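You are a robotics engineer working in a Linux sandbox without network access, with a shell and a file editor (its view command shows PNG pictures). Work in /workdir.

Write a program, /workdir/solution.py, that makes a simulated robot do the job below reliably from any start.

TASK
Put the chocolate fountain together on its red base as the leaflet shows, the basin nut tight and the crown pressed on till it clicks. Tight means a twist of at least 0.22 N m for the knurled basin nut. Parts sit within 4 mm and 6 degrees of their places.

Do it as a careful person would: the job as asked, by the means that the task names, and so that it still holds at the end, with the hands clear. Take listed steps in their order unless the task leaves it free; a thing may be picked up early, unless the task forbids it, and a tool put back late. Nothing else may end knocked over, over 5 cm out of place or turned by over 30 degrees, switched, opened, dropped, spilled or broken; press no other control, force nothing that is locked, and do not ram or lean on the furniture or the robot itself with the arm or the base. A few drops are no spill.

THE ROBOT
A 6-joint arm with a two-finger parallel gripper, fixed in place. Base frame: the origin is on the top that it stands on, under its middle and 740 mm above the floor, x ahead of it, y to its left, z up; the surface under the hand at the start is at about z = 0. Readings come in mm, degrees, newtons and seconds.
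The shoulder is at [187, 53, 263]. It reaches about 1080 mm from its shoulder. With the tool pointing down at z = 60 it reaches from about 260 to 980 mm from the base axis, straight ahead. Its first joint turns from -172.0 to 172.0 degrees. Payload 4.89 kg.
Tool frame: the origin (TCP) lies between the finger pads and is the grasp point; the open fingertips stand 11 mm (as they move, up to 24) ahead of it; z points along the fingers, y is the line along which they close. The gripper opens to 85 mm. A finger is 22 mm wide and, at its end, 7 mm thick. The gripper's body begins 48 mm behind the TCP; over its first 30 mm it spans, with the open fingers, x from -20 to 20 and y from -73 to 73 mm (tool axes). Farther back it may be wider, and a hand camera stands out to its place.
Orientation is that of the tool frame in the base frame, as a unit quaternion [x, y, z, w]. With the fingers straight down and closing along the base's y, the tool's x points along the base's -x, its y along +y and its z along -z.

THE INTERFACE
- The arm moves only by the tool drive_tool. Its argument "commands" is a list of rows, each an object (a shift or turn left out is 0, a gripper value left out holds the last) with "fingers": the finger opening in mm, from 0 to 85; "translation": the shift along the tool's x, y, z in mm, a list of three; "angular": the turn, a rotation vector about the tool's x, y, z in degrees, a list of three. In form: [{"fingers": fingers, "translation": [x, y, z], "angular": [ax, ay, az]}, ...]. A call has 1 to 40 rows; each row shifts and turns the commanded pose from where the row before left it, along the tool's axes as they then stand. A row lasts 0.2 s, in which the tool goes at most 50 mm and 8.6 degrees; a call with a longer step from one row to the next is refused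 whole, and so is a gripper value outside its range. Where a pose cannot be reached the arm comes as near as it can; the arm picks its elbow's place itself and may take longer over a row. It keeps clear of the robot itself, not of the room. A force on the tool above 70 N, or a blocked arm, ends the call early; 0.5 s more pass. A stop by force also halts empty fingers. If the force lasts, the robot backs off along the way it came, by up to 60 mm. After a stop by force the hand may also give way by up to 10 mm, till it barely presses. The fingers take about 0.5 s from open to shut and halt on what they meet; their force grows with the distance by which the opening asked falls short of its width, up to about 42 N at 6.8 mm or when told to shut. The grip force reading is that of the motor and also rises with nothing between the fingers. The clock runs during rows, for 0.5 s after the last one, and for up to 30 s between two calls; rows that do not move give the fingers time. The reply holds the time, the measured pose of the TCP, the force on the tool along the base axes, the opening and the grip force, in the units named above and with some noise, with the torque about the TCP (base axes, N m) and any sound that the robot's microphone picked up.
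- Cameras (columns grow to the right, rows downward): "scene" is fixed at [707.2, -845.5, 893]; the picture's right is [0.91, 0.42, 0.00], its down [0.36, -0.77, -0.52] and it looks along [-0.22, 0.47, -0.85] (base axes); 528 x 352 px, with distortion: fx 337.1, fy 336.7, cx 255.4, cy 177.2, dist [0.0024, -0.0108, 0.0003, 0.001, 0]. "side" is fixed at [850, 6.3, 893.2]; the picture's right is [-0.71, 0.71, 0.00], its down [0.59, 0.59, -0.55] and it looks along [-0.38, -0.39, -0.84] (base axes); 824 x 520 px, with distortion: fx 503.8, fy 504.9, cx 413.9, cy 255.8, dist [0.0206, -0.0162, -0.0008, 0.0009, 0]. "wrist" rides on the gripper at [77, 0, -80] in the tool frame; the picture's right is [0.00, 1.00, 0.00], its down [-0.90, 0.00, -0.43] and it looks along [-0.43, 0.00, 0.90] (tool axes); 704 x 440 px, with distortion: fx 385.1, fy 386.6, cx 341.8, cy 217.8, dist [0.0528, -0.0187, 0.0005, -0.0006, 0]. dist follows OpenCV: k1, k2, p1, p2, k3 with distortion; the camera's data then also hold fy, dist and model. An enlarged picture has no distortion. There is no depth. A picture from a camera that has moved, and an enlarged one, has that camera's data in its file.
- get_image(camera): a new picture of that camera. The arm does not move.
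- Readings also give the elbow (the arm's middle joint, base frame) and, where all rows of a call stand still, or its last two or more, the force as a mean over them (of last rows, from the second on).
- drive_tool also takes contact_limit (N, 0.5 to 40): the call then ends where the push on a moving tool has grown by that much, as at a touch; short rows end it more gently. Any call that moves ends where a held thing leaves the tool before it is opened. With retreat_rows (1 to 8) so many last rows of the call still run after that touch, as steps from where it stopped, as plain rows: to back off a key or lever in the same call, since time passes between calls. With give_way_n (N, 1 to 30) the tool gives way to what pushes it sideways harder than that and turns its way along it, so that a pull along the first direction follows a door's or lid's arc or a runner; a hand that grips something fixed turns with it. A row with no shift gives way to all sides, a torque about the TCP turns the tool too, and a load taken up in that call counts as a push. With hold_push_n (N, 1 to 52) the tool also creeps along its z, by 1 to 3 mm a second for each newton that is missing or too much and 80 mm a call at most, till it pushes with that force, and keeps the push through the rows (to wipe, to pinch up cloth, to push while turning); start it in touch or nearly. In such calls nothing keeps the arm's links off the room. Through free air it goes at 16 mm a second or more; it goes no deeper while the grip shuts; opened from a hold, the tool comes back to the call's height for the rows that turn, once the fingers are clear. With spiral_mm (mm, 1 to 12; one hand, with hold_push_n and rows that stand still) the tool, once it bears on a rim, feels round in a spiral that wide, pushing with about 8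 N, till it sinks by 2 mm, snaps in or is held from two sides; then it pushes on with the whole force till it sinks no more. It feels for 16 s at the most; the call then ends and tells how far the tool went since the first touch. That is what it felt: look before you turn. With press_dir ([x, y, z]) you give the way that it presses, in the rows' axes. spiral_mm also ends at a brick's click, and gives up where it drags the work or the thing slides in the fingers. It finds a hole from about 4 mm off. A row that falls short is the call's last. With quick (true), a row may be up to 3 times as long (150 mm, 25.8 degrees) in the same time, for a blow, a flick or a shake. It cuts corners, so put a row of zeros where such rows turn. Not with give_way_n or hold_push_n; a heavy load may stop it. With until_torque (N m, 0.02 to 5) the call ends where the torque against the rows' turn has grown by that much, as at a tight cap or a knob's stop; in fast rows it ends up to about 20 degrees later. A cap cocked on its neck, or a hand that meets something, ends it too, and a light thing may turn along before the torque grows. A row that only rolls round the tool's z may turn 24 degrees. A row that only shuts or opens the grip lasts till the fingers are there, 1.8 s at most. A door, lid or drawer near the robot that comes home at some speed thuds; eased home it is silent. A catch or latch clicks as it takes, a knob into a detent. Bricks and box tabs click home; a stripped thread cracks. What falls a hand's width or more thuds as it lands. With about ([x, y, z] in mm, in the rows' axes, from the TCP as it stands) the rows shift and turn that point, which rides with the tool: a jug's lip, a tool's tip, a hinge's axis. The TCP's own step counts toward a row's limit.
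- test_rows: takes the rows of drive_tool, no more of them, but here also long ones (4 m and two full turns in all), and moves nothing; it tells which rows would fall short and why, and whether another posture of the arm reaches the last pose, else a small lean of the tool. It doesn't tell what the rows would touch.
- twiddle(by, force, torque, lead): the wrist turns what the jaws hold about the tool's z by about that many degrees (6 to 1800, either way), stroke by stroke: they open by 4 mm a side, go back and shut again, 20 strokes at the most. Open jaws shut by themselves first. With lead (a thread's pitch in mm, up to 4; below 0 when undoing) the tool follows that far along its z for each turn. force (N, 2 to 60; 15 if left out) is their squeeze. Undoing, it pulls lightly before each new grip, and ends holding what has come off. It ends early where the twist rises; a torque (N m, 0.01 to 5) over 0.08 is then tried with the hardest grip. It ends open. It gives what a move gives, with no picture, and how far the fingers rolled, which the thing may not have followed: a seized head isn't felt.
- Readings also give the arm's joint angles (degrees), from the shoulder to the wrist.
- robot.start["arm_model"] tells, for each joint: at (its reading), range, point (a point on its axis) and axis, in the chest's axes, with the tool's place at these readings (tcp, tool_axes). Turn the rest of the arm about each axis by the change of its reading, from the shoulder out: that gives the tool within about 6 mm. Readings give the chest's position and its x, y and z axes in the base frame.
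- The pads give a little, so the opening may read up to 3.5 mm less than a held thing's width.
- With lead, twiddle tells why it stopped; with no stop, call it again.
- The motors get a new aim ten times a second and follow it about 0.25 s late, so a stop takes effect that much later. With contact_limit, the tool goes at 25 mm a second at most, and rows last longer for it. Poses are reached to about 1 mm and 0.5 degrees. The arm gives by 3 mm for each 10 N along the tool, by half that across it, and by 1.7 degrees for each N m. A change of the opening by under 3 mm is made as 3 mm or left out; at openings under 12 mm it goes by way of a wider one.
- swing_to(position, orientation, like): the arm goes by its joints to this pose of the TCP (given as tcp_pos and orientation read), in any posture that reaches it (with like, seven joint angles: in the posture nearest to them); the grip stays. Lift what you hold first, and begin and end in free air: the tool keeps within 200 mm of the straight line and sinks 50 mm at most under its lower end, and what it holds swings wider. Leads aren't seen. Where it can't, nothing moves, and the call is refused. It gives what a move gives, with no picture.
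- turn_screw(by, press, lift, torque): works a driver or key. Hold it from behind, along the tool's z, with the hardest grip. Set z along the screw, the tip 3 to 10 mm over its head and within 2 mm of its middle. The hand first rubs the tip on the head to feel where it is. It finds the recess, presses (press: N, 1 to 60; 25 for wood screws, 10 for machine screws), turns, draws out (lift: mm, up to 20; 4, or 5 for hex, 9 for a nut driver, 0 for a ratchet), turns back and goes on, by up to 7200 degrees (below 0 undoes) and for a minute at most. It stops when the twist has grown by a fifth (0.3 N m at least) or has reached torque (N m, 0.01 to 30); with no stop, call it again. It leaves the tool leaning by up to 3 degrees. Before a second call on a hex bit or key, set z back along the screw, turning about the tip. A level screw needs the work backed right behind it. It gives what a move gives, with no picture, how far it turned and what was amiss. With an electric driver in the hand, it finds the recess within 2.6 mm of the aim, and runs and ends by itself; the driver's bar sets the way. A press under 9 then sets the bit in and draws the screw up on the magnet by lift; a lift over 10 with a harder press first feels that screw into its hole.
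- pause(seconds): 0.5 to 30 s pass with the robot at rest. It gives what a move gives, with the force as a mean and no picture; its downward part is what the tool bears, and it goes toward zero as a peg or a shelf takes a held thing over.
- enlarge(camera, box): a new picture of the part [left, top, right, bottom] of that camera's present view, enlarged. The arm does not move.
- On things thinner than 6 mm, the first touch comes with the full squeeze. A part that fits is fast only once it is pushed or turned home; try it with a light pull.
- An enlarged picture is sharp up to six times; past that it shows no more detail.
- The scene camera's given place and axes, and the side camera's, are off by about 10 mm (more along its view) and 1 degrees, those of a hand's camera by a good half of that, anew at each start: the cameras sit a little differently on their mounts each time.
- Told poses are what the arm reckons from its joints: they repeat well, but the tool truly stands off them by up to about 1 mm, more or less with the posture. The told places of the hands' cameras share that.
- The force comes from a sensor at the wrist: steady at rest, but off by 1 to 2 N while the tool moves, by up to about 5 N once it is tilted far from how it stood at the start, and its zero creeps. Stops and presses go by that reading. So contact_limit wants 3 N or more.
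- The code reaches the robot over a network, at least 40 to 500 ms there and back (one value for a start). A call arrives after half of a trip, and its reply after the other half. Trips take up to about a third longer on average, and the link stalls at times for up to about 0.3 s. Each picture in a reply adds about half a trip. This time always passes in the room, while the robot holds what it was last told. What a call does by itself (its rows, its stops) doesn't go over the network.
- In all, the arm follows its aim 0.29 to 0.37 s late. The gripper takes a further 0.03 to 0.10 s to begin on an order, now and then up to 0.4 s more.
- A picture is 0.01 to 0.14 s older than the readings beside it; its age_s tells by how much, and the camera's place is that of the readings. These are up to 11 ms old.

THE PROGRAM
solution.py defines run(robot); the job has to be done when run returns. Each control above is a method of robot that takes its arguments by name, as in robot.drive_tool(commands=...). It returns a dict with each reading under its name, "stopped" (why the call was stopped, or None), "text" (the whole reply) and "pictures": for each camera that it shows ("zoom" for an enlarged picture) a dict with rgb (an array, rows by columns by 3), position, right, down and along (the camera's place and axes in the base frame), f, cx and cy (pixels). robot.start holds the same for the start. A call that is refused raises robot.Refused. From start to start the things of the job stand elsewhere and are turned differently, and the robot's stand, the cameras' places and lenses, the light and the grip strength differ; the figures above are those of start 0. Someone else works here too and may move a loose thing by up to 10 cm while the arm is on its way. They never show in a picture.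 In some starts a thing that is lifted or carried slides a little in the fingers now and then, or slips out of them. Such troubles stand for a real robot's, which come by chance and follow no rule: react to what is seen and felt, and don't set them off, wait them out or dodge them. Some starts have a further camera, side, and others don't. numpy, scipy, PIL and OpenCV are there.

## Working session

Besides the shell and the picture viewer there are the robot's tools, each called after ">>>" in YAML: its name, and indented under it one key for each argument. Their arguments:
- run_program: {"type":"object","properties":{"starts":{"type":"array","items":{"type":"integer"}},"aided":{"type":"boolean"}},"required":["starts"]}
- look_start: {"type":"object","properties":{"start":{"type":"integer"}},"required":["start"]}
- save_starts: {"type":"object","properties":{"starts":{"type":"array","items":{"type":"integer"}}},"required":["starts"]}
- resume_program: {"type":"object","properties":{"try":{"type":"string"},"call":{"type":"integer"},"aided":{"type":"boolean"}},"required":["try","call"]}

Start 0 reads:
time_s: 0.0
tcp_pos: [348.0, -346.0, 280.0]
orientation: [0.001, 1.0, -0.001, -0.001]
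contact_force: [0.0, 0.0, 0.0]
ft_torque: [0.0, 0.0, 0.0]
finger_gap: 85.3
finger_force: 0.2
joint angles: [-67.5, -3.5, 0.0, 118.5, 115.1, 90.1, -67.4]
elbow: [56.1, 27.0, 686.9]
chest position: [0.1, 0.0, 263.0]
chest axes: [[1.0, -0.0002, 0.0], [0.0002, 1.0, 0.0], [0.0, 0.0, 1.0]]
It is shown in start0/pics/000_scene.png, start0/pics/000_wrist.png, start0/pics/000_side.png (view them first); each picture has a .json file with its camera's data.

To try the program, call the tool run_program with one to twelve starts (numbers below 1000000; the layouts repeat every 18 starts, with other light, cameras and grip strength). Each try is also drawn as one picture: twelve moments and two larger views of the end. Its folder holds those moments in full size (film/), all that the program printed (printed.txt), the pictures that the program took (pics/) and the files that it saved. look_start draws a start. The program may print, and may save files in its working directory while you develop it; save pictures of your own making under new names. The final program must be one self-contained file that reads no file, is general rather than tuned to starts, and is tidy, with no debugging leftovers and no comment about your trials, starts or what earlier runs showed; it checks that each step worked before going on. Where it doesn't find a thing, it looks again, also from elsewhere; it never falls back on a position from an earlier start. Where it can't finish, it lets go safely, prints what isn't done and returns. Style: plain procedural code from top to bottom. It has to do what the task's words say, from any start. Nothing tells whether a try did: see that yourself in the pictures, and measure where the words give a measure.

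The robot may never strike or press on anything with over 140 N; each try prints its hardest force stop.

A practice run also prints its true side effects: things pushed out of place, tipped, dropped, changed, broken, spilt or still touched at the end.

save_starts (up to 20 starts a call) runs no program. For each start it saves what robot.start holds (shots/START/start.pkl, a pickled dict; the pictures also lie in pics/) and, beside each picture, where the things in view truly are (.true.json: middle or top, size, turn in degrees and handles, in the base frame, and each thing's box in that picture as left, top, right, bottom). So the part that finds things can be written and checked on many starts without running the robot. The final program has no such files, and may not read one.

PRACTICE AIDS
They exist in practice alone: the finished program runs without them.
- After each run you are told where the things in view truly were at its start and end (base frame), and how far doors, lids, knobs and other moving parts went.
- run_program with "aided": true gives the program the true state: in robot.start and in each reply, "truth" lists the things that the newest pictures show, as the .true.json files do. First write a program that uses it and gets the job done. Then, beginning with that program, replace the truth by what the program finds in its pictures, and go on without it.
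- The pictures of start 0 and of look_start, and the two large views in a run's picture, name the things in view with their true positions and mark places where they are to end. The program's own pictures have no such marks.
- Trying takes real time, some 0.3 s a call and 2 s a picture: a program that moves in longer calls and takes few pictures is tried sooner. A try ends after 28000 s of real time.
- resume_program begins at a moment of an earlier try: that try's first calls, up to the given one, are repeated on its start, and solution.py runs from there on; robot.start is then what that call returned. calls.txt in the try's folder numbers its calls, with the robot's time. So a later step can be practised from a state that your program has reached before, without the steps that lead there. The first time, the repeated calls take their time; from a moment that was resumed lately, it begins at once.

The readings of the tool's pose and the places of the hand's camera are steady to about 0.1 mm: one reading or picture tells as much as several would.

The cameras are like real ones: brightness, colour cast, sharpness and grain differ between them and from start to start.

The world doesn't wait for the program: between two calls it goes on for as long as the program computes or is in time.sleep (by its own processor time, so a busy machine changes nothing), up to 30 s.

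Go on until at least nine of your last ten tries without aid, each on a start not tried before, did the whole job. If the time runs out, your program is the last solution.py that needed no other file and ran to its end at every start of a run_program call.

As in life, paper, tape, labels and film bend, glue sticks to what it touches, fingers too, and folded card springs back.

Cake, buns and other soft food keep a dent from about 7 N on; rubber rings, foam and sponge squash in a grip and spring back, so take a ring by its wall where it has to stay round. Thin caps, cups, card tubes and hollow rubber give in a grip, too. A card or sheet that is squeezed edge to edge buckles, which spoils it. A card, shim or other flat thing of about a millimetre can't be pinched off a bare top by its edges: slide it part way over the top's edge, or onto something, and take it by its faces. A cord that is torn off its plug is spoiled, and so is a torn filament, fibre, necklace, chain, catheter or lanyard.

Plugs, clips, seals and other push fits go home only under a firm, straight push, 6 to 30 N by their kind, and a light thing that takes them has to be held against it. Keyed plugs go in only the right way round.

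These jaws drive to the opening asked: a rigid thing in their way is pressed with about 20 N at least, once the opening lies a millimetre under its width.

```bash
cd /workdir; ls -laR . | head -50; cat start0/pics/*.json; nproc; python3 -c "import cv2,scipy,numpy;print(cv2.__version__,scipy.__version__,numpy.__version__)"
```

```text
.:
total 16
drwxr-xr-x  4 agent agent 4096 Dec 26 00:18 .
drwxr-xr-x 22 root  root  4096 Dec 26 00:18 ..
drwxr-xr-x  2 agent agent 4096 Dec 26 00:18 pics
drwxr-xr-x  3 agent agent 4096 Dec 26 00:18 start0

./pics:
total 8
drwxr-xr-x 2 agent agent 4096 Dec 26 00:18 .
drwxr-xr-x 4 agent agent 4096 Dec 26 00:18 ..

./start0:
total 12
drwxr-xr-x 3 agent agent 4096 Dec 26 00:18 .
drwxr-xr-x 4 agent agent 4096 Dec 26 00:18 ..
drwxr-xr-x 2 agent agent 4096 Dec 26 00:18 pics

./start0/pics:
total 1428
drwxr-xr-x 2 agent agent   4096 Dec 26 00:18 .
drwxr-xr-x 3 agent agent   4096 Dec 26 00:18 ..
-rw-r--r-- 1 agent agent    271 Jan  1  1970 000_scene.json
-rw-r--r-- 1 agent agent 323430 Jan  1  1970 000_scene.png
-rw-r--r-- 1 agent agent    270 Jan  1  1970 000_side.json
-rw-r--r-- 1 agent agent 706552 Jan  1  1970 000_side.png
-rw-r--r-- 1 agent agent    273 Jan  1  1970 000_wrist.json
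-rw-r--r-- 1 agent agent 409056 Jan  1  1970 000_wrist.png
{"position": [707.2, -845.5, 893.0], "right": [0.906, 0.4233, 0.0], "down": [0.3609, -0.7724, -0.5226], "along": [-0.2212, 0.4735, -0.8526], "f": 337.1, "cx": 255.4, "cy": 177.2, "fy": 336.7, "dist": [0.0024, -0.0108, 0.0003, 0.001, 0], "model": "radial", "age_s": 0.092}{"position": [850.0, 6.3, 893.2], "right": [-0.709, 0.7052, 0.0], "down": [0.5913, 0.5944, -0.545], "along": [-0.3843, -0.3864, -0.8384], "f": 503.8, "cx": 413.9, "cy": 255.8, "fy": 504.9, "dist": [0.0206, -0.0162, -0.0008, 0.0009, 0], "model": "radial", "age_s": 0.096}{"position": [271.3, -346.2, 360.2], "right": [0.0009, 1.0, -0.0026], "down": [0.9032, 0.0003, 0.4293], "along": [0.4293, -0.0028, -0.9032], "f": 385.1, "cx": 341.8, "cy": 217.8, "fy": 386.6, "dist": [0.0528, -0.0187, 0.0005, -0.0006, 0], "model": "radial", "age_s": 0.093}2
4.12.0 1.16.1 2.3.5
```

View /workdir/start0/pics/000_scene.png

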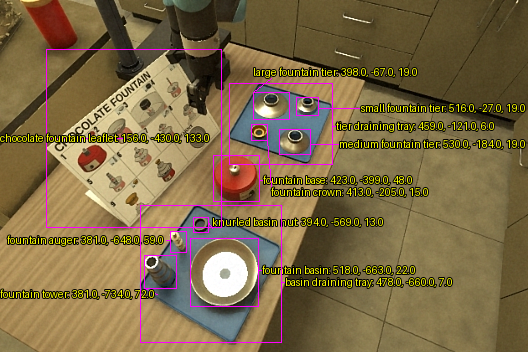

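View /workdir/start0/pics/000_wrist.png

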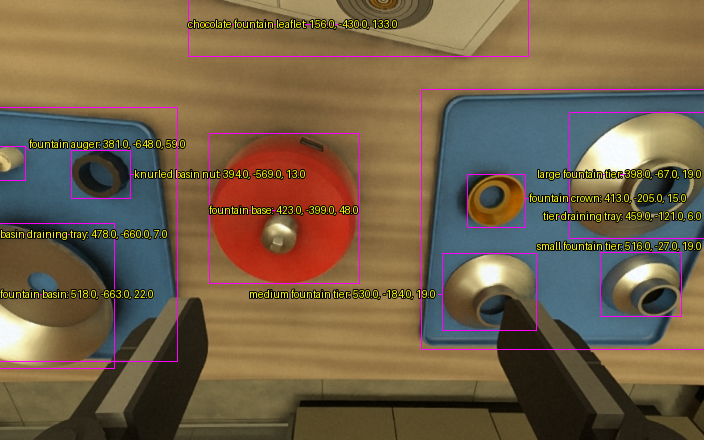

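View /workdir/start0/pics/000_side.png

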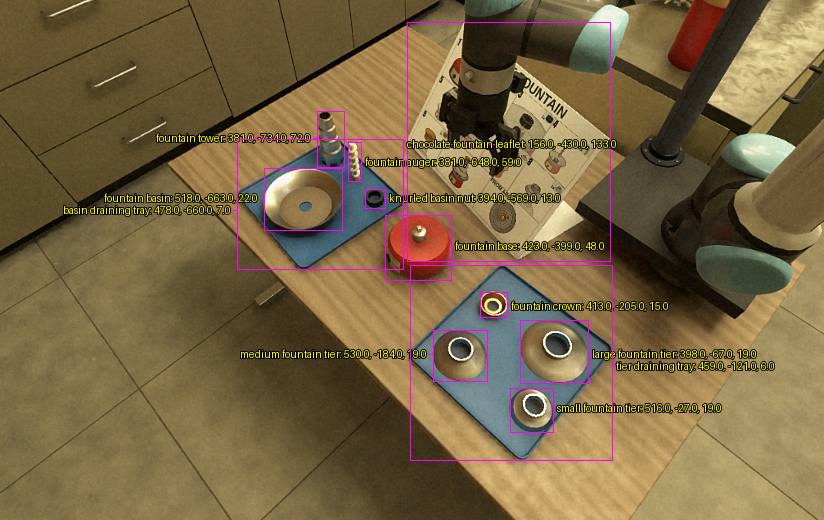

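>>> save_starts:
  starts: [0,1,2,3,4,5,6,7,8,9,10,11,12,13,14,15,16,17]

```text
shots/0: start.pkl, pics/000_scene.true.json, pics/000_wrist.true.json, pics/000_side.true.json
shots/1: start.pkl, pics/000_scene.true.json, pics/000_wrist.true.json, pics/000_side.true.json
shots/2: start.pkl, pics/000_scene.true.json, pics/000_wrist.true.json, pics/000_side.true.json
shots/3: start.pkl, pics/000_scene.true.json, pics/000_wrist.true.json, pics/000_side.true.json
shots/4: start.pkl, pics/000_scene.true.json, pics/000_wrist.true.json, pics/000_side.true.json
shots/5: start.pkl, pics/000_scene.true.json, pics/000_wrist.true.json, pics/000_side.true.json
shots/6: start.pkl, pics/000_scene.true.json, pics/000_wrist.true.json, pics/000_side.true.json
shots/7: start.pkl, pics/000_scene.true.json, pics/000_wrist.true.json, pics/000_side.true.json
shots/8: start.pkl, pics/000_scene.true.json, pics/000_wrist.true.json, pics/000_side.true.json
shots/9: start.pkl, pics/000_scene.true.json, pics/000_wrist.true.json, pics/000_side.true.json
shots/10: start.pkl, pics/000_scene.true.json, pics/000_wrist.true.json, pics/000_side.true.json
shots/11: start.pkl, pics/000_scene.true.json, pics/000_wrist.true.json, pics/000_side.true.json
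shots/12: start.pkl, pics/000_scene.true.json, pics/000_wrist.true.json, pics/000_side.true.json
shots/13: start.pkl, pics/000_scene.true.json, pics/000_wrist.true.json, pics/000_side.true.json
shots/14: start.pkl, pics/000_scene.true.json, pics/000_wrist.true.json, pics/000_side.true.json
shots/15: start.pkl, pics/000_scene.true.json, pics/000_wrist.true.json, pics/000_side.true.json
shots/16: start.pkl, pics/000_scene.true.json, pics/000_wrist.true.json, pics/000_side.true.json
shots/17: start.pkl, pics/000_scene.true.json, pics/000_wrist.true.json, pics/000_side.true.json
```

```bash
cd /workdir; cat > solution.py <<'E'
import pickle
def run(robot):
    print(robot.start.keys())
    print(robot.start['text'])
    print(robot.start['arm_model'])
    print(dir(robot))
    r=robot.enlarge(camera='scene',box=[40,45,225,230])
    print(r.keys()); print(r['text'])
    print({k:v for k,v in r['pictures']['zoom'].items() if k!='rgb'})
    r=robot.enlarge(camera='scene',box=[60,90,150,180])
    r=robot.enlarge(camera='scene',box=[120,60,220,160])
    r=robot.enlarge(camera='scene',box=[90,130,190,230])
    r=robot.enlarge(camera='scene',box=[135,200,285,340])
    r=robot.enlarge(camera='scene',box=[205,145,265,205])
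    r=robot.enlarge(camera='side',box=[300,100,400,220])
    r=robot.enlarge(camera='wrist',box=[200,125,370,290])
E
```

```text
(no output)
```

>>> run_program:
  starts: [0]
  aided: true

```text
start 0: the program ran to its end; ended at 4 s after 8 calls; force stops 0; side effects: none; picture: runs/002_start0/film.png
truly, at the start (base frame, mm): fountain base middle [423.0, -399.0, 48.0], turned 68.0 degrees; fountain basin middle [518.0, -663.0, 22.0], turned 86.0 degrees; fountain auger middle [381.0, -648.0, 59.0], turned 86.0 degrees; fountain tower middle [381.0, -734.0, 72.0], turned 86.0 degrees; large fountain tier middle [398.0, -67.0, 19.0], turned 91.0 degrees; medium fountain tier middle [530.0, -184.0, 19.0], turned 91.0 degrees; small fountain tier middle [516.0, -27.0, 19.0], turned -79.0 degrees; knurled basin nut middle [394.0, -569.0, 13.0], turned 86.0 degrees; fountain crown middle [413.0, -205.0, 15.0], turned -68.0 degrees; chocolate fountain leaflet middle [156.0, -430.0, 133.0], turned 79.0 degrees; tier draining tray middle [459.0, -121.0, 6.0], turned 91.0 degrees; basin draining tray middle [478.0, -660.0, 7.0], turned 86.0 degrees
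truly, at the end (base frame, mm): fountain base middle [423.0, -399.0, 48.0], turned 68.0 degrees; fountain basin middle [518.0, -663.0, 22.0], turned 86.0 degrees; fountain auger middle [381.0, -648.0, 59.0], turned 86.0 degrees; fountain tower middle [381.0, -734.0, 72.0], turned 86.0 degrees; large fountain tier middle [398.0, -67.0, 19.0], turned 91.0 degrees; medium fountain tier middle [530.0, -184.0, 19.0], turned 91.0 degrees; small fountain tier middle [516.0, -27.0, 19.0], turned -79.0 degrees; knurled basin nut middle [394.0, -569.0, 13.0], turned 86.0 degrees; fountain crown middle [413.0, -205.0, 15.0], turned -68.0 degrees; chocolate fountain leaflet middle [156.0, -430.0, 133.0], turned 79.0 degrees; tier draining tray middle [459.0, -121.0, 6.0], turned 91.0 degrees; basin draining tray middle [478.0, -660.0, 7.0], turned 86.0 degrees
dict_keys(['stopped', 'text', 'time_s', 'tcp_pos', 'orientation', 'contact_force', 'ft_torque', 'finger_gap', 'finger_force', 'joint angles', 'elbow', 'chest position', 'chest axes', 'truth', 'pictures', 'arm_model'])
time_s: 0.0
tcp_pos: [348.0, -346.0, 280.0]
orientation: [0.001, 1.0, -0.001, -0.001]
contact_force: [0.0, 0.0, 0.0]
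ft_torque: [0.0, 0.0, 0.0]
finger_gap: 85.3
finger_force: 0.2
joint angles: [-67.5, -3.5, 0.0, 118.5, 115.1, 90.1, -67.4]
elbow: [56.1, 27.0, 686.9]
chest position: [0.1, 0.0, 263.0]
chest axes: [[1.0, -0.0002, 0.0], [0.0002, 1.0, 0.0], [0.0, 0.0, 1.0]]
{'at': [-67.49, -3.51, 0.0, 118.47, 115.06, 90.1, -67.44], 'range': [[-170.0, 170.0], [-95.0, 112.0], [0.0, 0.0], [2.0, 164.0], [-66.0, 273.0], [-170.0, 170.0], [-175.0, 175.0]], 'point': [[60.0, 0.0, 0.0], [187.5, 52.8, 0.0], [187.5, 52.8, 0.0], [56.5, 26.7, 424.2], [192.6, -301.6, 258.8], [309.9, -253.0, 258.8], [348.1, -345.6, 159.0]], 'axis': [[0.0, 0.0, 1.0], [0.9238, 0.3828, 0.0], [0.0, 0.0, 0.0], [0.9238, 0.3828, 0.0], [-0.9238, -0.3828, 0.0], [-0.3828, 0.9238, -0.0018], [-0.001, -0.0024, -1.0]], 'slides': [False, False, False, False, False, False, False], 'tcp': [347.9, -345.9, 17.0], 'tool_axes': [[-1.0, 0.0008, 0.001], [0.0008, 1.0, -0.0024], [-0.001, -0.0024, -1.0]]}
['Refused', '__class__', '__delattr__', '__dict__', '__dir__', '__doc__', '__eq__', '__firstlineno__', '__format__', '__ge__', '__getattr__', '__getattribute__', '__getstate__', '__gt__', '__hash__', '__init__', '__init_subclass__', '__le__', '__lt__', '__module__', '__ne__', '__new__', '__reduce__', '__reduce_ex__', '__repr__', '__setattr__', '__sizeof__', '__static_attributes__', '__str__', '__subclasshook__', '__weakref__', '_answer', '_n', 'start']
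dict_keys(['stopped', 'text', '1.91 times; it has an f, cx and cy of its own', 'truth', 'pictures'])
1.91 times; it has an f, cx and cy of its own
{'position': array([ 707.2, -845.5,  893. ]), 'right': array([0.906 , 0.4233, 0.    ]), 'down': array([ 0.3609, -0.7724, -0.5226]), 'along': array([-0.2212,  0.4735, -0.8526]), 'f': 642.5, 'cx': 499.2, 'cy': 253.2, 'age_s': 0.082}
```

```bash
cd /workdir; ls -R runs | head -60; cat shots/0/pics/000_scene.true.json; echo; cat runs/002_start0/calls.txt
```

```text
runs:
002_start0

runs/002_start0:
calls.txt
film
film.png
pics
printed.txt
solution.py

runs/002_start0/film:
00_0s.png
01_0s.png
02_0s.png
03_0s.png
04_0s.png
05_0s.png
06_4s.png
07_4s.png
08_4s.png
09_4s.png
10_4s.png
11_4s.png

runs/002_start0/pics:
000_scene.json
000_scene.png
000_side.json
000_side.png
000_wrist.json
000_wrist.png
001_zoom.json
001_zoom.png
002_zoom.json
002_zoom.png
003_zoom.json
003_zoom.png
004_zoom.json
004_zoom.png
005_zoom.json
005_zoom.png
006_zoom.json
006_zoom.png
007_zoom.json
007_zoom.png
008_zoom.json
008_zoom.png
{"time_s": 0.0, "things": [{"name": "fountain base", "centre": [423.0, -399.0, 48.0], "size": [136.0, 136.0, 95.0], "yaw": 68.0, "tilt": 0, "foot_top_z": [0.0, 95.0], "box": [213, 155, 259, 201]}, {"name": "fountain basin", "centre": [518.0, -663.0, 22.0], "size": [170.0, 170.0, 35.0], "yaw": 86.0, "tilt": 0, "foot_top_z": [4.0, 39.0], "box": [190, 238, 258, 306]}, {"name": "fountain auger", "centre": [381.0, -648.0, 59.0], "size": [21.0, 21.0, 110.0], "yaw": 86.0, "tilt": 0, "foot_top_z": [4.0, 114.0], "box": [170, 231, 186, 252]}, {"name": "fountain tower", "centre": [381.0, -734.0, 72.0], "size": [51.0, 51.0, 135.0], "yaw": 86.0, "tilt": 0, "foot_top_z": [4.0, 139.0], "box": [144, 255, 176, 288]}, {"name": "large fountain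 tier", "centre": [398.0, -67.0, 19.0], "size": [124.0, 124.0, 30.0], "yaw": 91.0, "tilt": 0, "foot_top_z": [4.0, 34.0], "box": [253, 92, 289, 119]}, {"name": "medium fountain tier", "centre": [530.0, -184.0, 19.0], "size": [100.0, 100.0, 30.0], "yaw": 91.0, "tilt": 0, "foot_top_z": [4.0, 34.0], "box": [279, 129, 310, 154]}, {"name": "small fountain tier", "centre": [516.0, -27.0, 19.0], "size": [76.0, 76.0, 30.0], "yaw": -79.0, "tilt": 0, "foot_top_z": [4.0, 34.0], "box": [296, 97, 318, 115]}, {"name": "knurled basin nut", "centre": [394.0, -569.0, 13.0], "size": [42.0, 42.0, 17.0], "yaw": 86.0, "tilt": 0, "foot_top_z": [4.0, 21.0], "box": [193, 217, 208, 232]}, {"name": "fountain crown", "centre": [413.0, -205.0, 15.0], "size": [52.0, 52.0, 21.0], "yaw": -68.0, "tilt": 0, "foot_top_z": [4.0, 25.0], "box": [251, 124, 267, 140]}, {"name": "chocolate fountain leaflet", "centre": [156.0, -430.0, 133.0], "size": [420.0, 193.0, 265.0], "yaw": 79.0, "tilt": 0, "foot_top_z": [0.0, 265.0], "box": [46, 49, 221, 227]}, {"name": "tier draining tray", "centre": [459.0, -121.0, 6.0], "size": [270.0, 280.0, 12.0], "yaw": 91.0, "tilt": 0, "foot_top_z": [0.0, 12.0], "box": [229, 83, 332, 164]}, {"name": "basin draining tray", "centre": [478.0, -660.0, 7.0], "size": [270.0, 280.0, 14.0], "yaw": 86.0, "tilt": 0, "foot_top_z": [0.0, 14.0], "box": [140, 205, 281, 342]}]}
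1 0.2 s enlarge
2 0.7 s enlarge
3 1.1 s enlarge
4 1.6 s enlarge
5 2.1 s enlarge
6 2.6 s enlarge
7 3.0 s enlarge
8 3.5 s enlarge
```

View /workdir/runs/002_start0/pics/001_zoom.png

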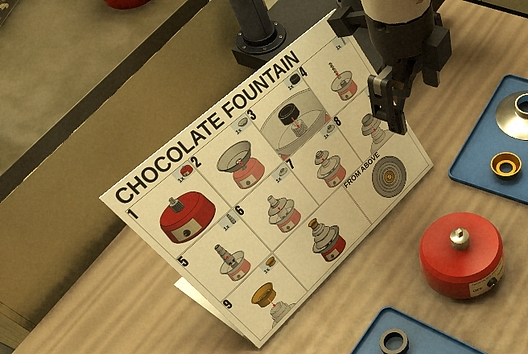

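View /workdir/runs/002_start0/film.png

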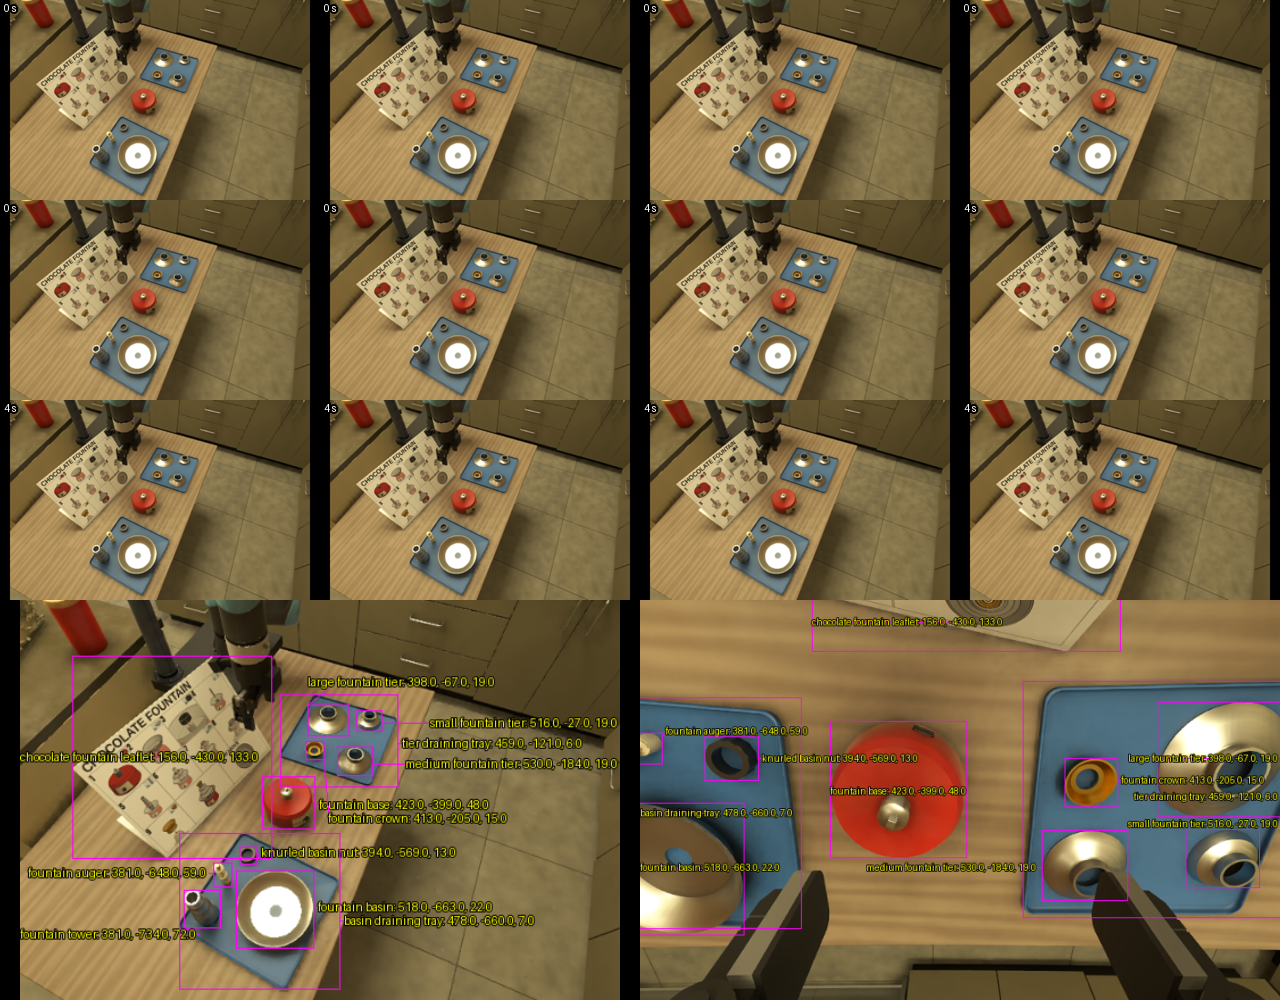

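```bash
cd /workdir; python3 -c "
import cv2,numpy as np
ims=[cv2.imread(f'runs/002_start0/pics/00{i}_zoom.png') for i in range(2,9)]
print([i.shape for i in ims])
H=max(i.shape[0] for i in ims)
def pad(i): return cv2.copyMakeBorder(i,0,H-i.shape[0],0,0,0)
cv2.imwrite('pics/a.png',np.hstack([pad(i) for i in ims[:3]]))
cv2.imwrite('pics/b.png',np.hstack([pad(i) for i in ims[3:]]))
"
```

```text
[(354, 528, 3), (354, 528, 3), (354, 528, 3), (354, 528, 3), (354, 528, 3), (517, 824, 3), (442, 704, 3)]
```

View /workdir/pics/a.png

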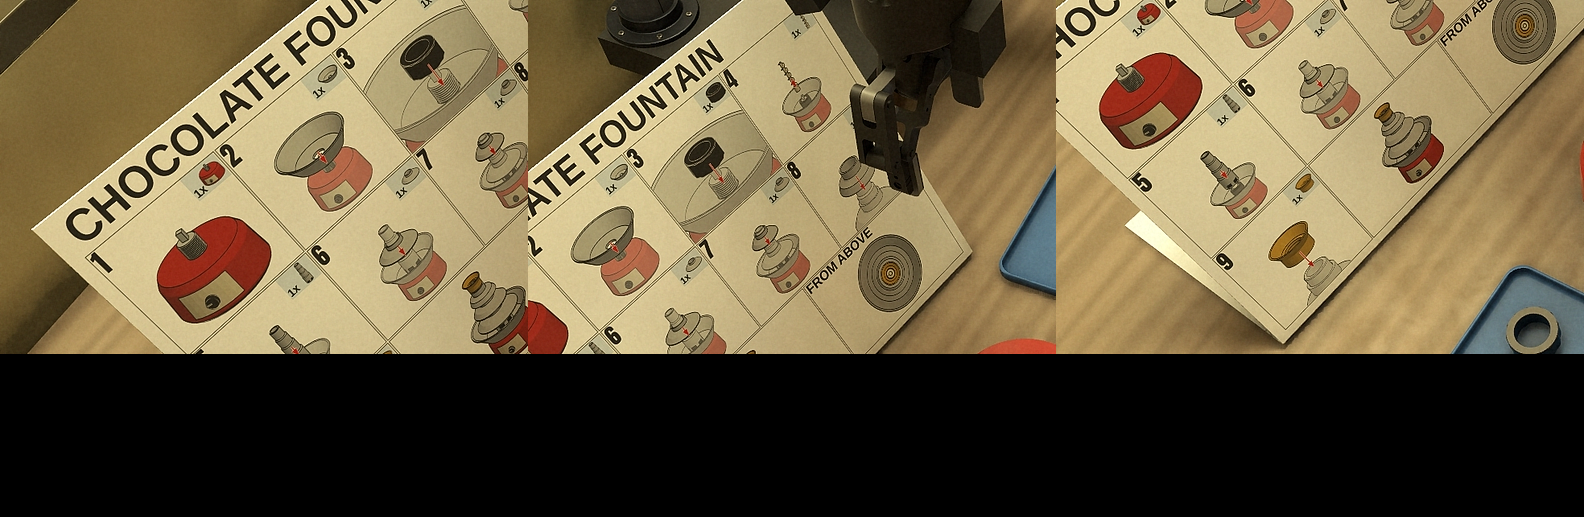

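View /workdir/pics/b.png

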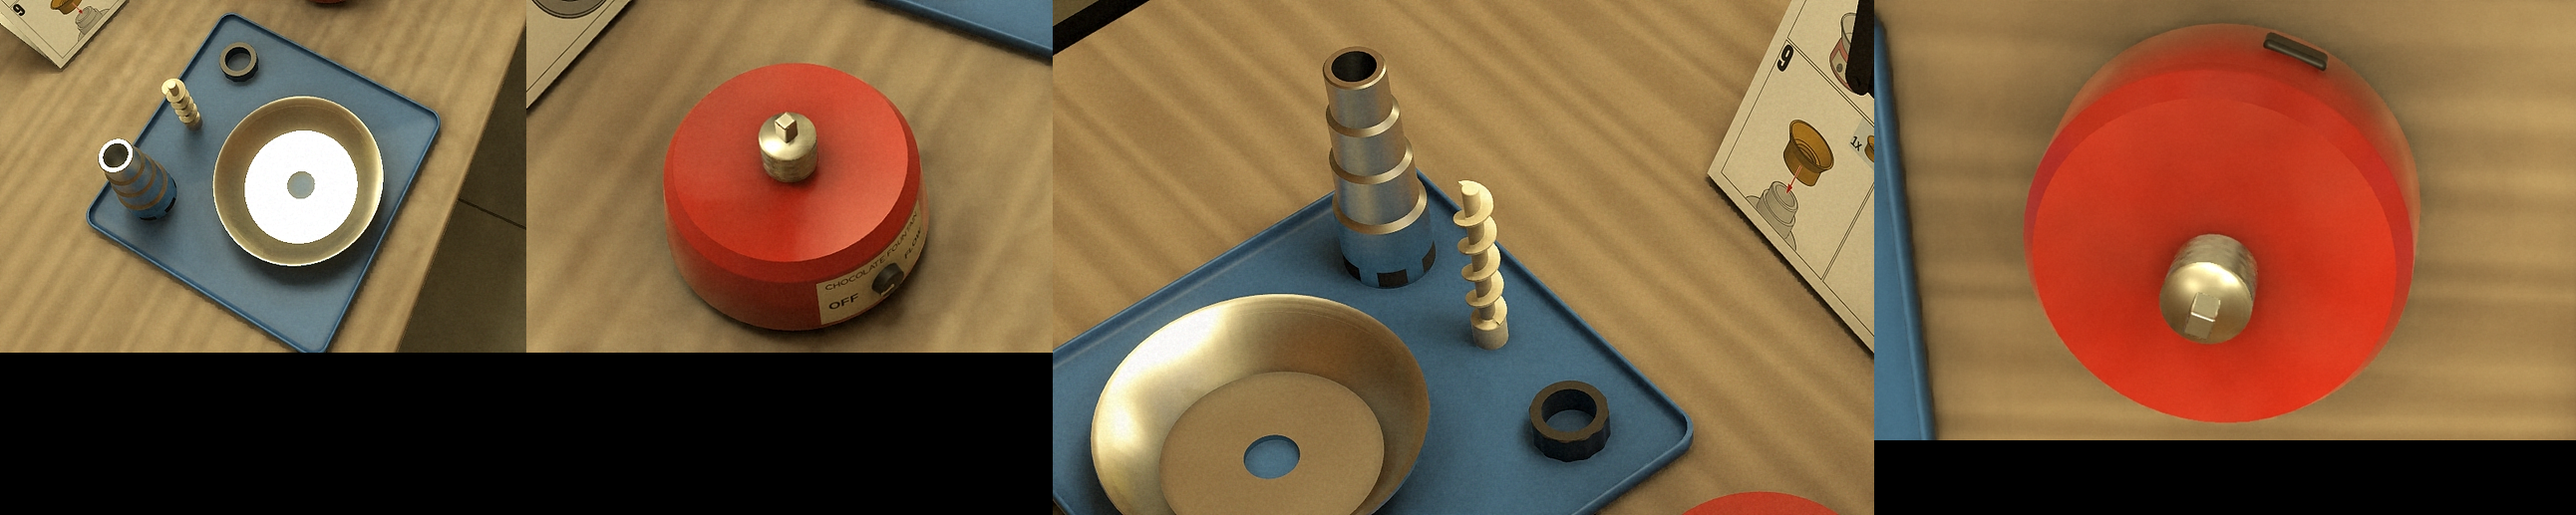

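```bash
cd /workdir; python3 -c "
import cv2,numpy as np,json,pickle,glob
for s in range(18):
    d=pickle.load(open(f'shots/{s}/start.pkl','rb'))
    T={}
    for f in glob.glob(f'shots/{s}/pics/*.true.json'):
        for t in json.load(open(f))['things']: T[t['name']]=t
    print(s,d['tcp_pos'],d['orientation'],list(d['pictures']),d['joint angles'],d['chest position'],d['chest axes'][0], d['pictures']['scene']['position'],d['pictures']['scene']['rgb'].shape,d['pictures']['wrist']['rgb'].shape,d['pictures']['wrist']['f'])
    print('    ',' | '.join(f\"{k.replace('fountain','').replace('draining','').replace(' ','')[:8]} {[int(x) for x in t['centre']]} {int(t['yaw'])}\" for k,t in T.items()))
    if s: 
        for k,t in T.items():
            if t['size']!=T0[k]['size'] or t['tilt']: print('       ',k,t['size'],t['tilt'],t['foot_top_z'])
    else: T0=T
ims=[cv2.resize(cv2.imread(f'shots/{s}/pics/000_scene.png'),(528,352)) for s in range(18)]
cv2.imwrite('pics/a.png',np.vstack([np.hstack(ims[i*3:i*3+3]) for i in range(3)]))
cv2.imwrite('pics/b.png',np.vstack([np.hstack(ims[i*3:i*3+3]) for i in range(3,6)]))
"
```

```text
0 [348.0, -346.0, 280.0] [0.001, 1.0, -0.001, -0.001] ['scene', 'wrist', 'side'] [-67.5, -3.5, 0.0, 118.5, 115.1, 90.1, -67.4] [0.1, 0.0, 263.0] [1.0, -0.0002, 0.0] [ 707.2 -845.5  893. ] (352, 528, 3) (440, 704, 3) 385.1
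     base [423, -399, 48] 68 | basin [518, -663, 22] 86 | auger [381, -648, 59] 86 | tower [381, -734, 72] 86 | largetie [398, -67, 19] 91 | mediumti [530, -184, 19] 91 | smalltie [516, -27, 19] -79 | knurledb [394, -569, 13] 86 | crown [413, -205, 15] -68 | chocolat [156, -430, 133] 79 | tiertray [459, -121, 6] 91 | basintra [478, -660, 7] 86
1 [518.4, 84.0, 366.9] [0.0, 1.0, 0.0, 0.0] ['scene', 'wrist', 'side'] [-6.3, -5.1, 0.0, 106.5, 101.4, 90.0, -6.3] [0.0, -0.2, 262.9] [1.0, -0.0002, 0.0] [902.1  40.6 945.2] (352, 528, 3) (440, 704, 3) 385.1
     base [495, -376, 48] 18 | basin [540, -662, 22] 92 | auger [402, -661, 59] 92 | tower [410, -746, 72] 92 | largetie [400, -19, 19] 161 | mediumti [537, -130, 19] 87 | smalltie [559, 4, 19] 87 | knurledb [408, -581, 13] 92 | crown [413, -164, 15] 177 | tiertray [471, -61, 6] 87
2 [313.2, -358.0, 277.0] [0.0, 1.0, 0.0, 0.0] ['scene', 'wrist', 'side'] [-72.5, -5.0, 0.0, 120.3, 115.3, 90.0, -72.5] [0.2, -0.0, 263.0] [1.0, -0.0002, 0.0] [1039.6 -762.1  899.5] (352, 528, 3) (440, 704, 3) 385.1
     base [468, -451, 48] -14 | basin [525, -698, 22] 99 | auger [388, -715, 59] 99 | tower [407, -798, 72] 99 | largetie [445, -105, 19] 89 | mediumti [573, -227, 19] 89 | smalltie [590, -92, 19] 89 | knurledb [383, -635, 13] 99 | crown [404, -247, 15] -168 | chocolat [179, -414, 133] 99 | tiertray [504, -161, 6] 89
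3 [100.9, -428.3, 324.0] [0.0, 1.0, 0.0, 0.0] ['scene', 'wrist', 'side'] [-102.7, -8.8, 0.0, 116.2, 107.3, 90.0, -102.7] [-0.1, 0.2, 263.0] [1.0, 0.0, 0.0] [664.8 105.  945.2] (352, 528, 3) (440, 704, 3) 385.1
     base [395, -401, 48] 86 | basin [467, -696, 22] 94 | auger [329, -701, 59] 94 | tower [341, -785, 72] 94 | largetie [353, -50, 19] 97 | mediumti [497, -153, 19] 97 | smalltie [475, -44, 19] 107 | knurledb [331, -621, 13] 94 | crown [403, -205, 15] 133 | chocolat [114, -448, 133] 98 | ricevine [-300, -600, 320] 169 | breadcru [-300, -250, 285] -161Traceback (most recent call last):
  File "<string>", line 12, in <module>
    if t['size']!=T0[k]['size'] or t['tilt']: print('       ',k,t['size'],t['tilt'],t['foot_top_z'])
                  ~~^^^
KeyError: 'rice vinegar bottle'
```

View /workdir/pics/a.png

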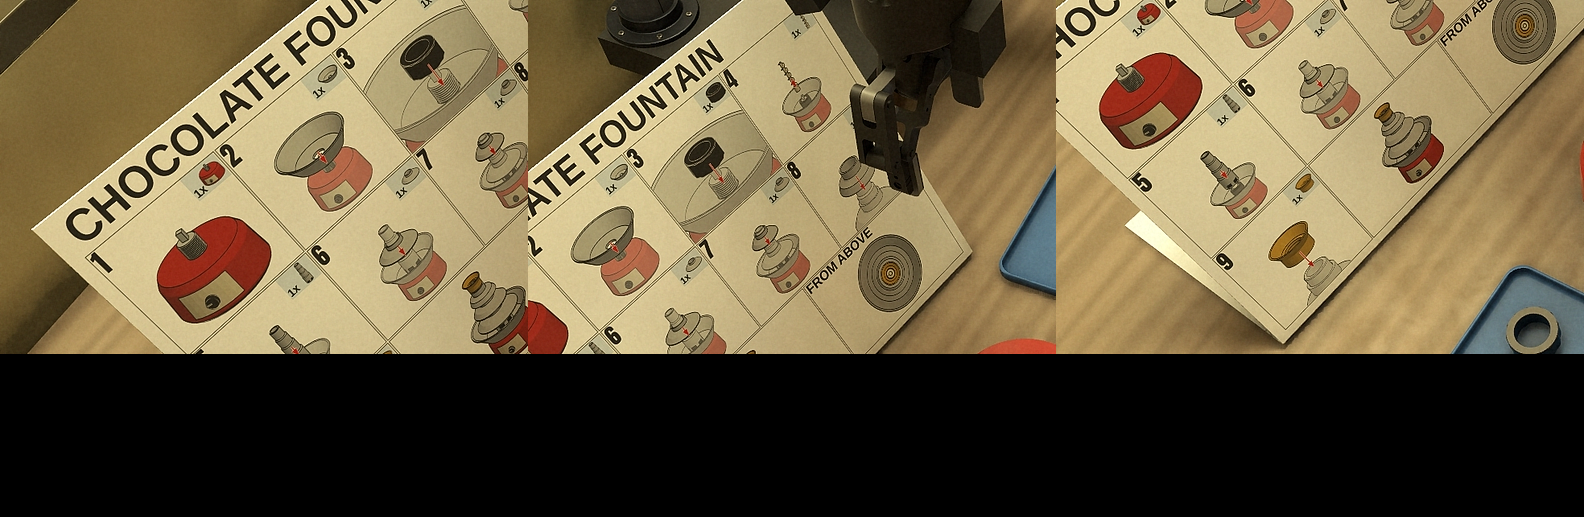

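View /workdir/pics/b.png

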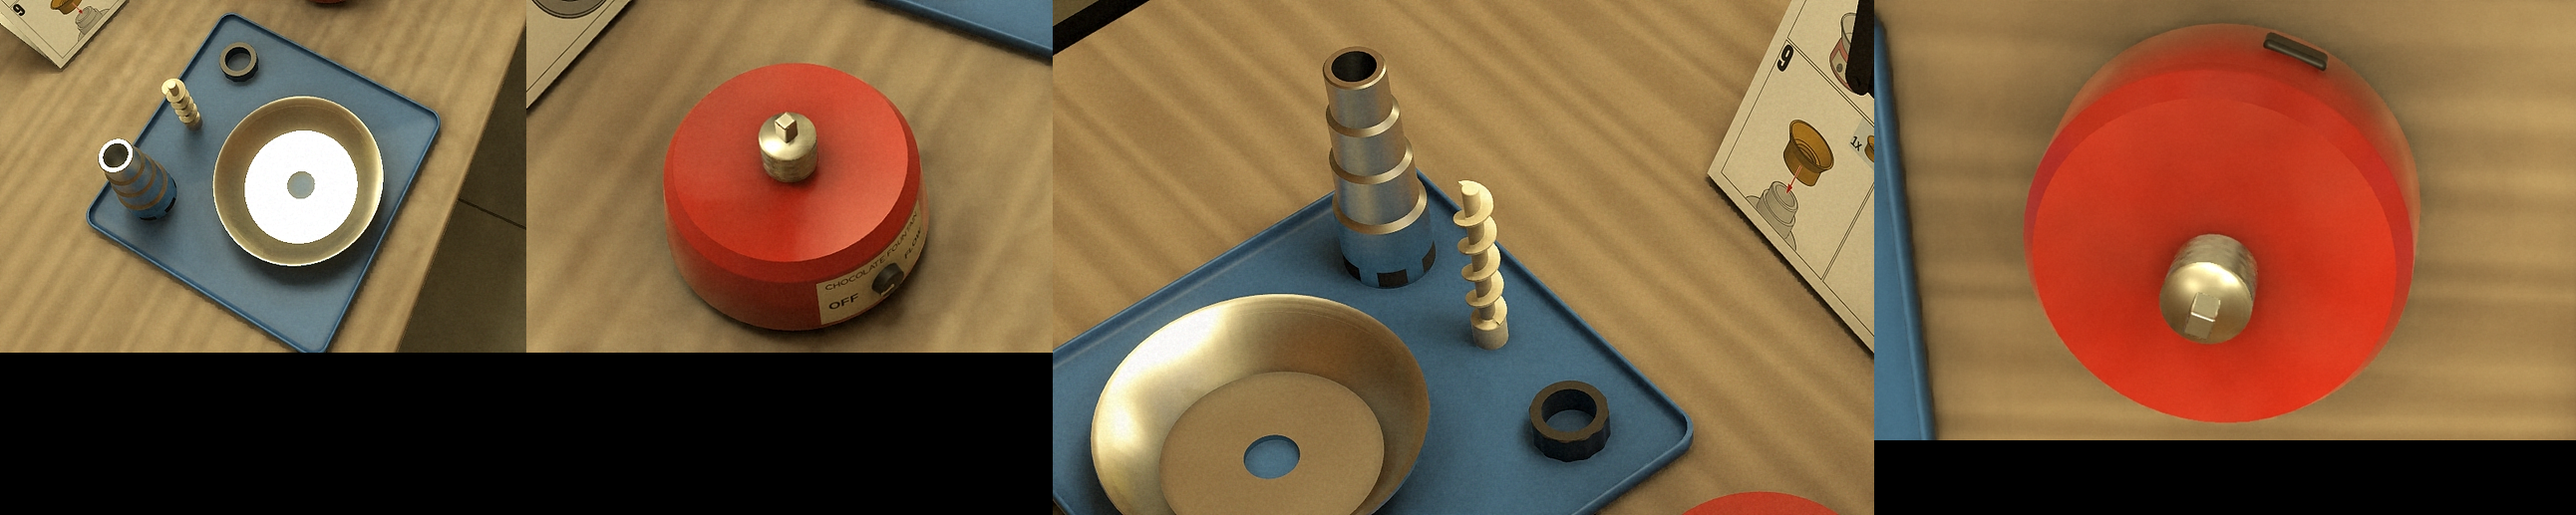

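```bash
cd /workdir; python3 -c "
import cv2,numpy as np,json,pickle,glob
for s in range(18):
    d=pickle.load(open(f'shots/{s}/start.pkl','rb'))
    T={}
    for f in glob.glob(f'shots/{s}/pics/*.true.json'):
        for t in json.load(open(f))['things']: T[t['name']]=t
    if s>2:
      print(s,d['tcp_pos'],d['orientation'],len(d['pictures']),d['joint angles'][6], d['pictures']['scene']['position'],d['pictures']['scene']['rgb'].shape[1],d['pictures']['wrist']['rgb'].shape[1],d['pictures']['wrist']['f'])
      print('    ','|'.join(f\"{k.replace('fountain','').replace('draining','').replace(' ','')[:5]} {int(t['centre'][0])},{int(t['centre'][1])} {int(t['yaw'])}\" for k,t in T.items()))
    if s: 
        for k,t in T.items():
            if k in T0 and( t['size']!=T0[k]['size'] or t['tilt'] or t['foot_top_z']!=T0[k]['foot_top_z']): print('       ',k,t['size'],t['tilt'],t['foot_top_z'])
    else: T0=T
ims=[cv2.resize(cv2.imread(f'shots/{s}/pics/000_scene.png'),(440,293)) for s in range(18)]
cv2.imwrite('pics/a.png',np.vstack([np.hstack(ims[i*4:i*4+4]) for i in range(4)]))
"
```

```text
3 [100.9, -428.3, 324.0] [0.0, 1.0, 0.0, 0.0] 3 -102.7 [664.8 105.  945.2] 528 704 385.1
     base 395,-401 86|basin 467,-696 94|auger 329,-701 94|tower 341,-785 94|large 353,-50 97|mediu 497,-153 97|small 475,-44 107|knurl 331,-621 94|crown 403,-205 133|choco 114,-448 98|ricev -300,-600 169|bread -300,-250 -161
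4 [104.0, -447.2, 358.2] [0.0, 1.0, 0.0, 0.0] 3 -101.7 [ 786.7 -936.5  896.1] 528 704 385.1
     base 496,-412 124|basin 515,-717 90|auger 377,-712 90|tower 383,-797 90|large 402,-79 90|mediu 531,-200 90|small 547,-65 90|knurl 384,-632 90|crown 348,-209 -155|choco 169,-473 89|ricev -250,-600 169|bread -250,-250 -161
5 [457.1, -340.7, 291.3] [0.0, 1.0, 0.0, 0.0] 3 -55.5 [  939.3 -1315.9   974.3] 528 704 385.1
     base 395,-439 160|basin 467,-743 80|auger 332,-713 80|tower 323,-798 80|large 360,-94 85|mediu 480,-224 85|small 506,-91 85|knurl 354,-636 80|crown 353,-202 -100|tiert 415,-154 85|choco 110,-508 92
6 [551.1, -16.4, 281.6] [0.0, 1.0, 0.0, 0.0] 3 -17.7 [ 982.1 -816.5  888.1] 528 704 385.1
     base 463,-416 80|basin 511,-689 98|auger 374,-702 98|tower 391,-786 98|large 434,-62 93|mediu 570,-174 93|small 578,-39 93|knurl 371,-622 98|crown 398,-223 146|tiert 497,-113 93
7 [586.1, -17.8, 339.1] [0.002, 1.0, 0.0, 0.0] 3 -16.5 [ 1414.1 -1274.8  1261.8] 528 704 385.1
     base 428,-447 -143|basin 508,-705 93|auger 370,-706 93|tower 380,-791 93|large 437,-122 84|mediu 553,-256 84|small 583,-124 84|knurl 374,-626 93|crown 391,-272 94|tiert 490,-184 84
8 [480.0, -152.6, 350.5] [0.0, 1.0, 0.0, 0.0] 3 -37.4 [ 584.2 -974.5  880.1] 528 704 385.1
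     base 496,-409 -68|basin 517,-697 79|auger 383,-666 79|tower 373,-751 79|large 405,-102 86|mediu 526,-231 86|small 563,-111 51|knurl 406,-589 79|crown 417,-230 114|tiert 461,-161 86
9 [315.3, -329.7, 369.6] [-0.001, 1.0, -0.001, 0.0] 3 -71.0 [  908.3 -1055.1   676.7] 528 704 385.1
     base 431,-417 164|basin 501,-692 93|auger 363,-694 93|tower 373,-779 93|large 441,-196 -86|mediu 589,-197 23|small 591,-80 89|knurl 366,-614 93|crown 531,13 -179|choco 183,-463 91
        fountain crown [52.0, 52.0, 21.0] 0 [0.0, 21.0]
10 [483.5, -348.4, 333.2] [0.001, 1.0, 0.0, 0.0] 3 -53.5 [  833.7 -1035.4   807.1] 528 704 385.1
     base 412,-463 -8|basin 457,-738 95|auger 319,-746 95|tower 333,-830 95|large 394,-148 86|mediu 515,-276 86|small 539,-142 86|knurl 320,-665 95|crown 419,-284 15|tiert 450,-206 86|choco 138,-443 86
11 [511.9, -198.8, 329.8] [0.0, 1.0, 0.0, 0.0] 3 -39.5 [914.9 -11.7 921.8] 528 704 385.1
     base 457,-412 -145|basin 519,-679 84|auger 382,-660 84|tower 379,-745 84|large 430,-54 87|mediu 561,-192 -96|small 562,-63 158|knurl 398,-581 84|crown 414,-203 -15|tiert 487,-112 87
12 [365.3, -439.1, 342.0] [0.0, 1.0, -0.001, 0.0] 3 -69.7 [  965.9 -1060.7   645.2] 528 704 385.1
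     base 526,-378 171|basin 540,-690 90|auger 402,-685 90|tower 408,-770 90|large 413,-37 84|mediu 531,-169 84|small 559,-36 84|knurl 410,-605 90|crown 391,-188 -103|choco 169,-454 91|basin 500,-690 90
13 [495.0, -280.5, 309.8] [0.0, 1.0, 0.001, 0.0] 3 -47.8 [1278.8  101.4  870.6] 528 704 385.1
     base 619,8 -87|basin 477,-220 46|auger 381,-120 46|tower 326,-186 46|large 782,297 67|mediu 779,105 -130|small 924,193 -57|knurl 443,-69 46|crown 691,189 49|basin 448,-192 46
14 [414.3, 261.2, 367.4] [0.0, 1.0, 0.0, 0.0] 3 18.7 [1475.3  144.3  681. ] 528 704 385.1
     base 687,30 68|basin 529,-236 42|auger 441,-129 42|tower 382,-190 42|large 915,292 42|mediu 911,93 134|small 988,162 -48|knurl 506,-82 42|crown 847,197 -3|choco 500,252 51|ricev 35,389 124|bread 283,636 154
15 [516.4, 175.1, 367.9] [0.0, 1.0, 0.0, 0.0] 3 5.1 [ 468.1 -509.4  881. ] 528 704 385.1
     base 676,-3 47|basin 518,-191 44|auger 426,-89 44|tower 369,-152 44|large 877,300 54|mediu 911,127 54|small 978,207 -131|knurl 489,-39 44|crown 759,220 -82|choco 520,287 35
16 [243.2, -466.6, 270.6] [0.0, 1.0, 0.0, 0.0] 3 -84.1 [  904.3 -1000.5   719.9] 528 704 385.1
     base 452,-408 -151|basin 525,-666 88|auger 388,-656 88|tower 390,-741 88|large 398,-55 95|mediu 556,-179 177|small 541,-28 95|knurl 399,-576 88|crown 372,-175 -96|choco 176,-489 96|basin 485,-665 88
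17 [131.3, -503.5, 310.5] [-0.001, 1.0, -0.001, 0.0] 3 -97.3 [  745.6 -1021.7   799. ] 528 704 385.1
     base 374,-471 80|basin 428,-740 95|auger 290,-748 95|tower 304,-832 95|large 310,-140 90|mediu 457,-274 -103|small 465,-112 -49|knurl 290,-667 95|crown 291,-305 -133|choco 56,-500 87
```

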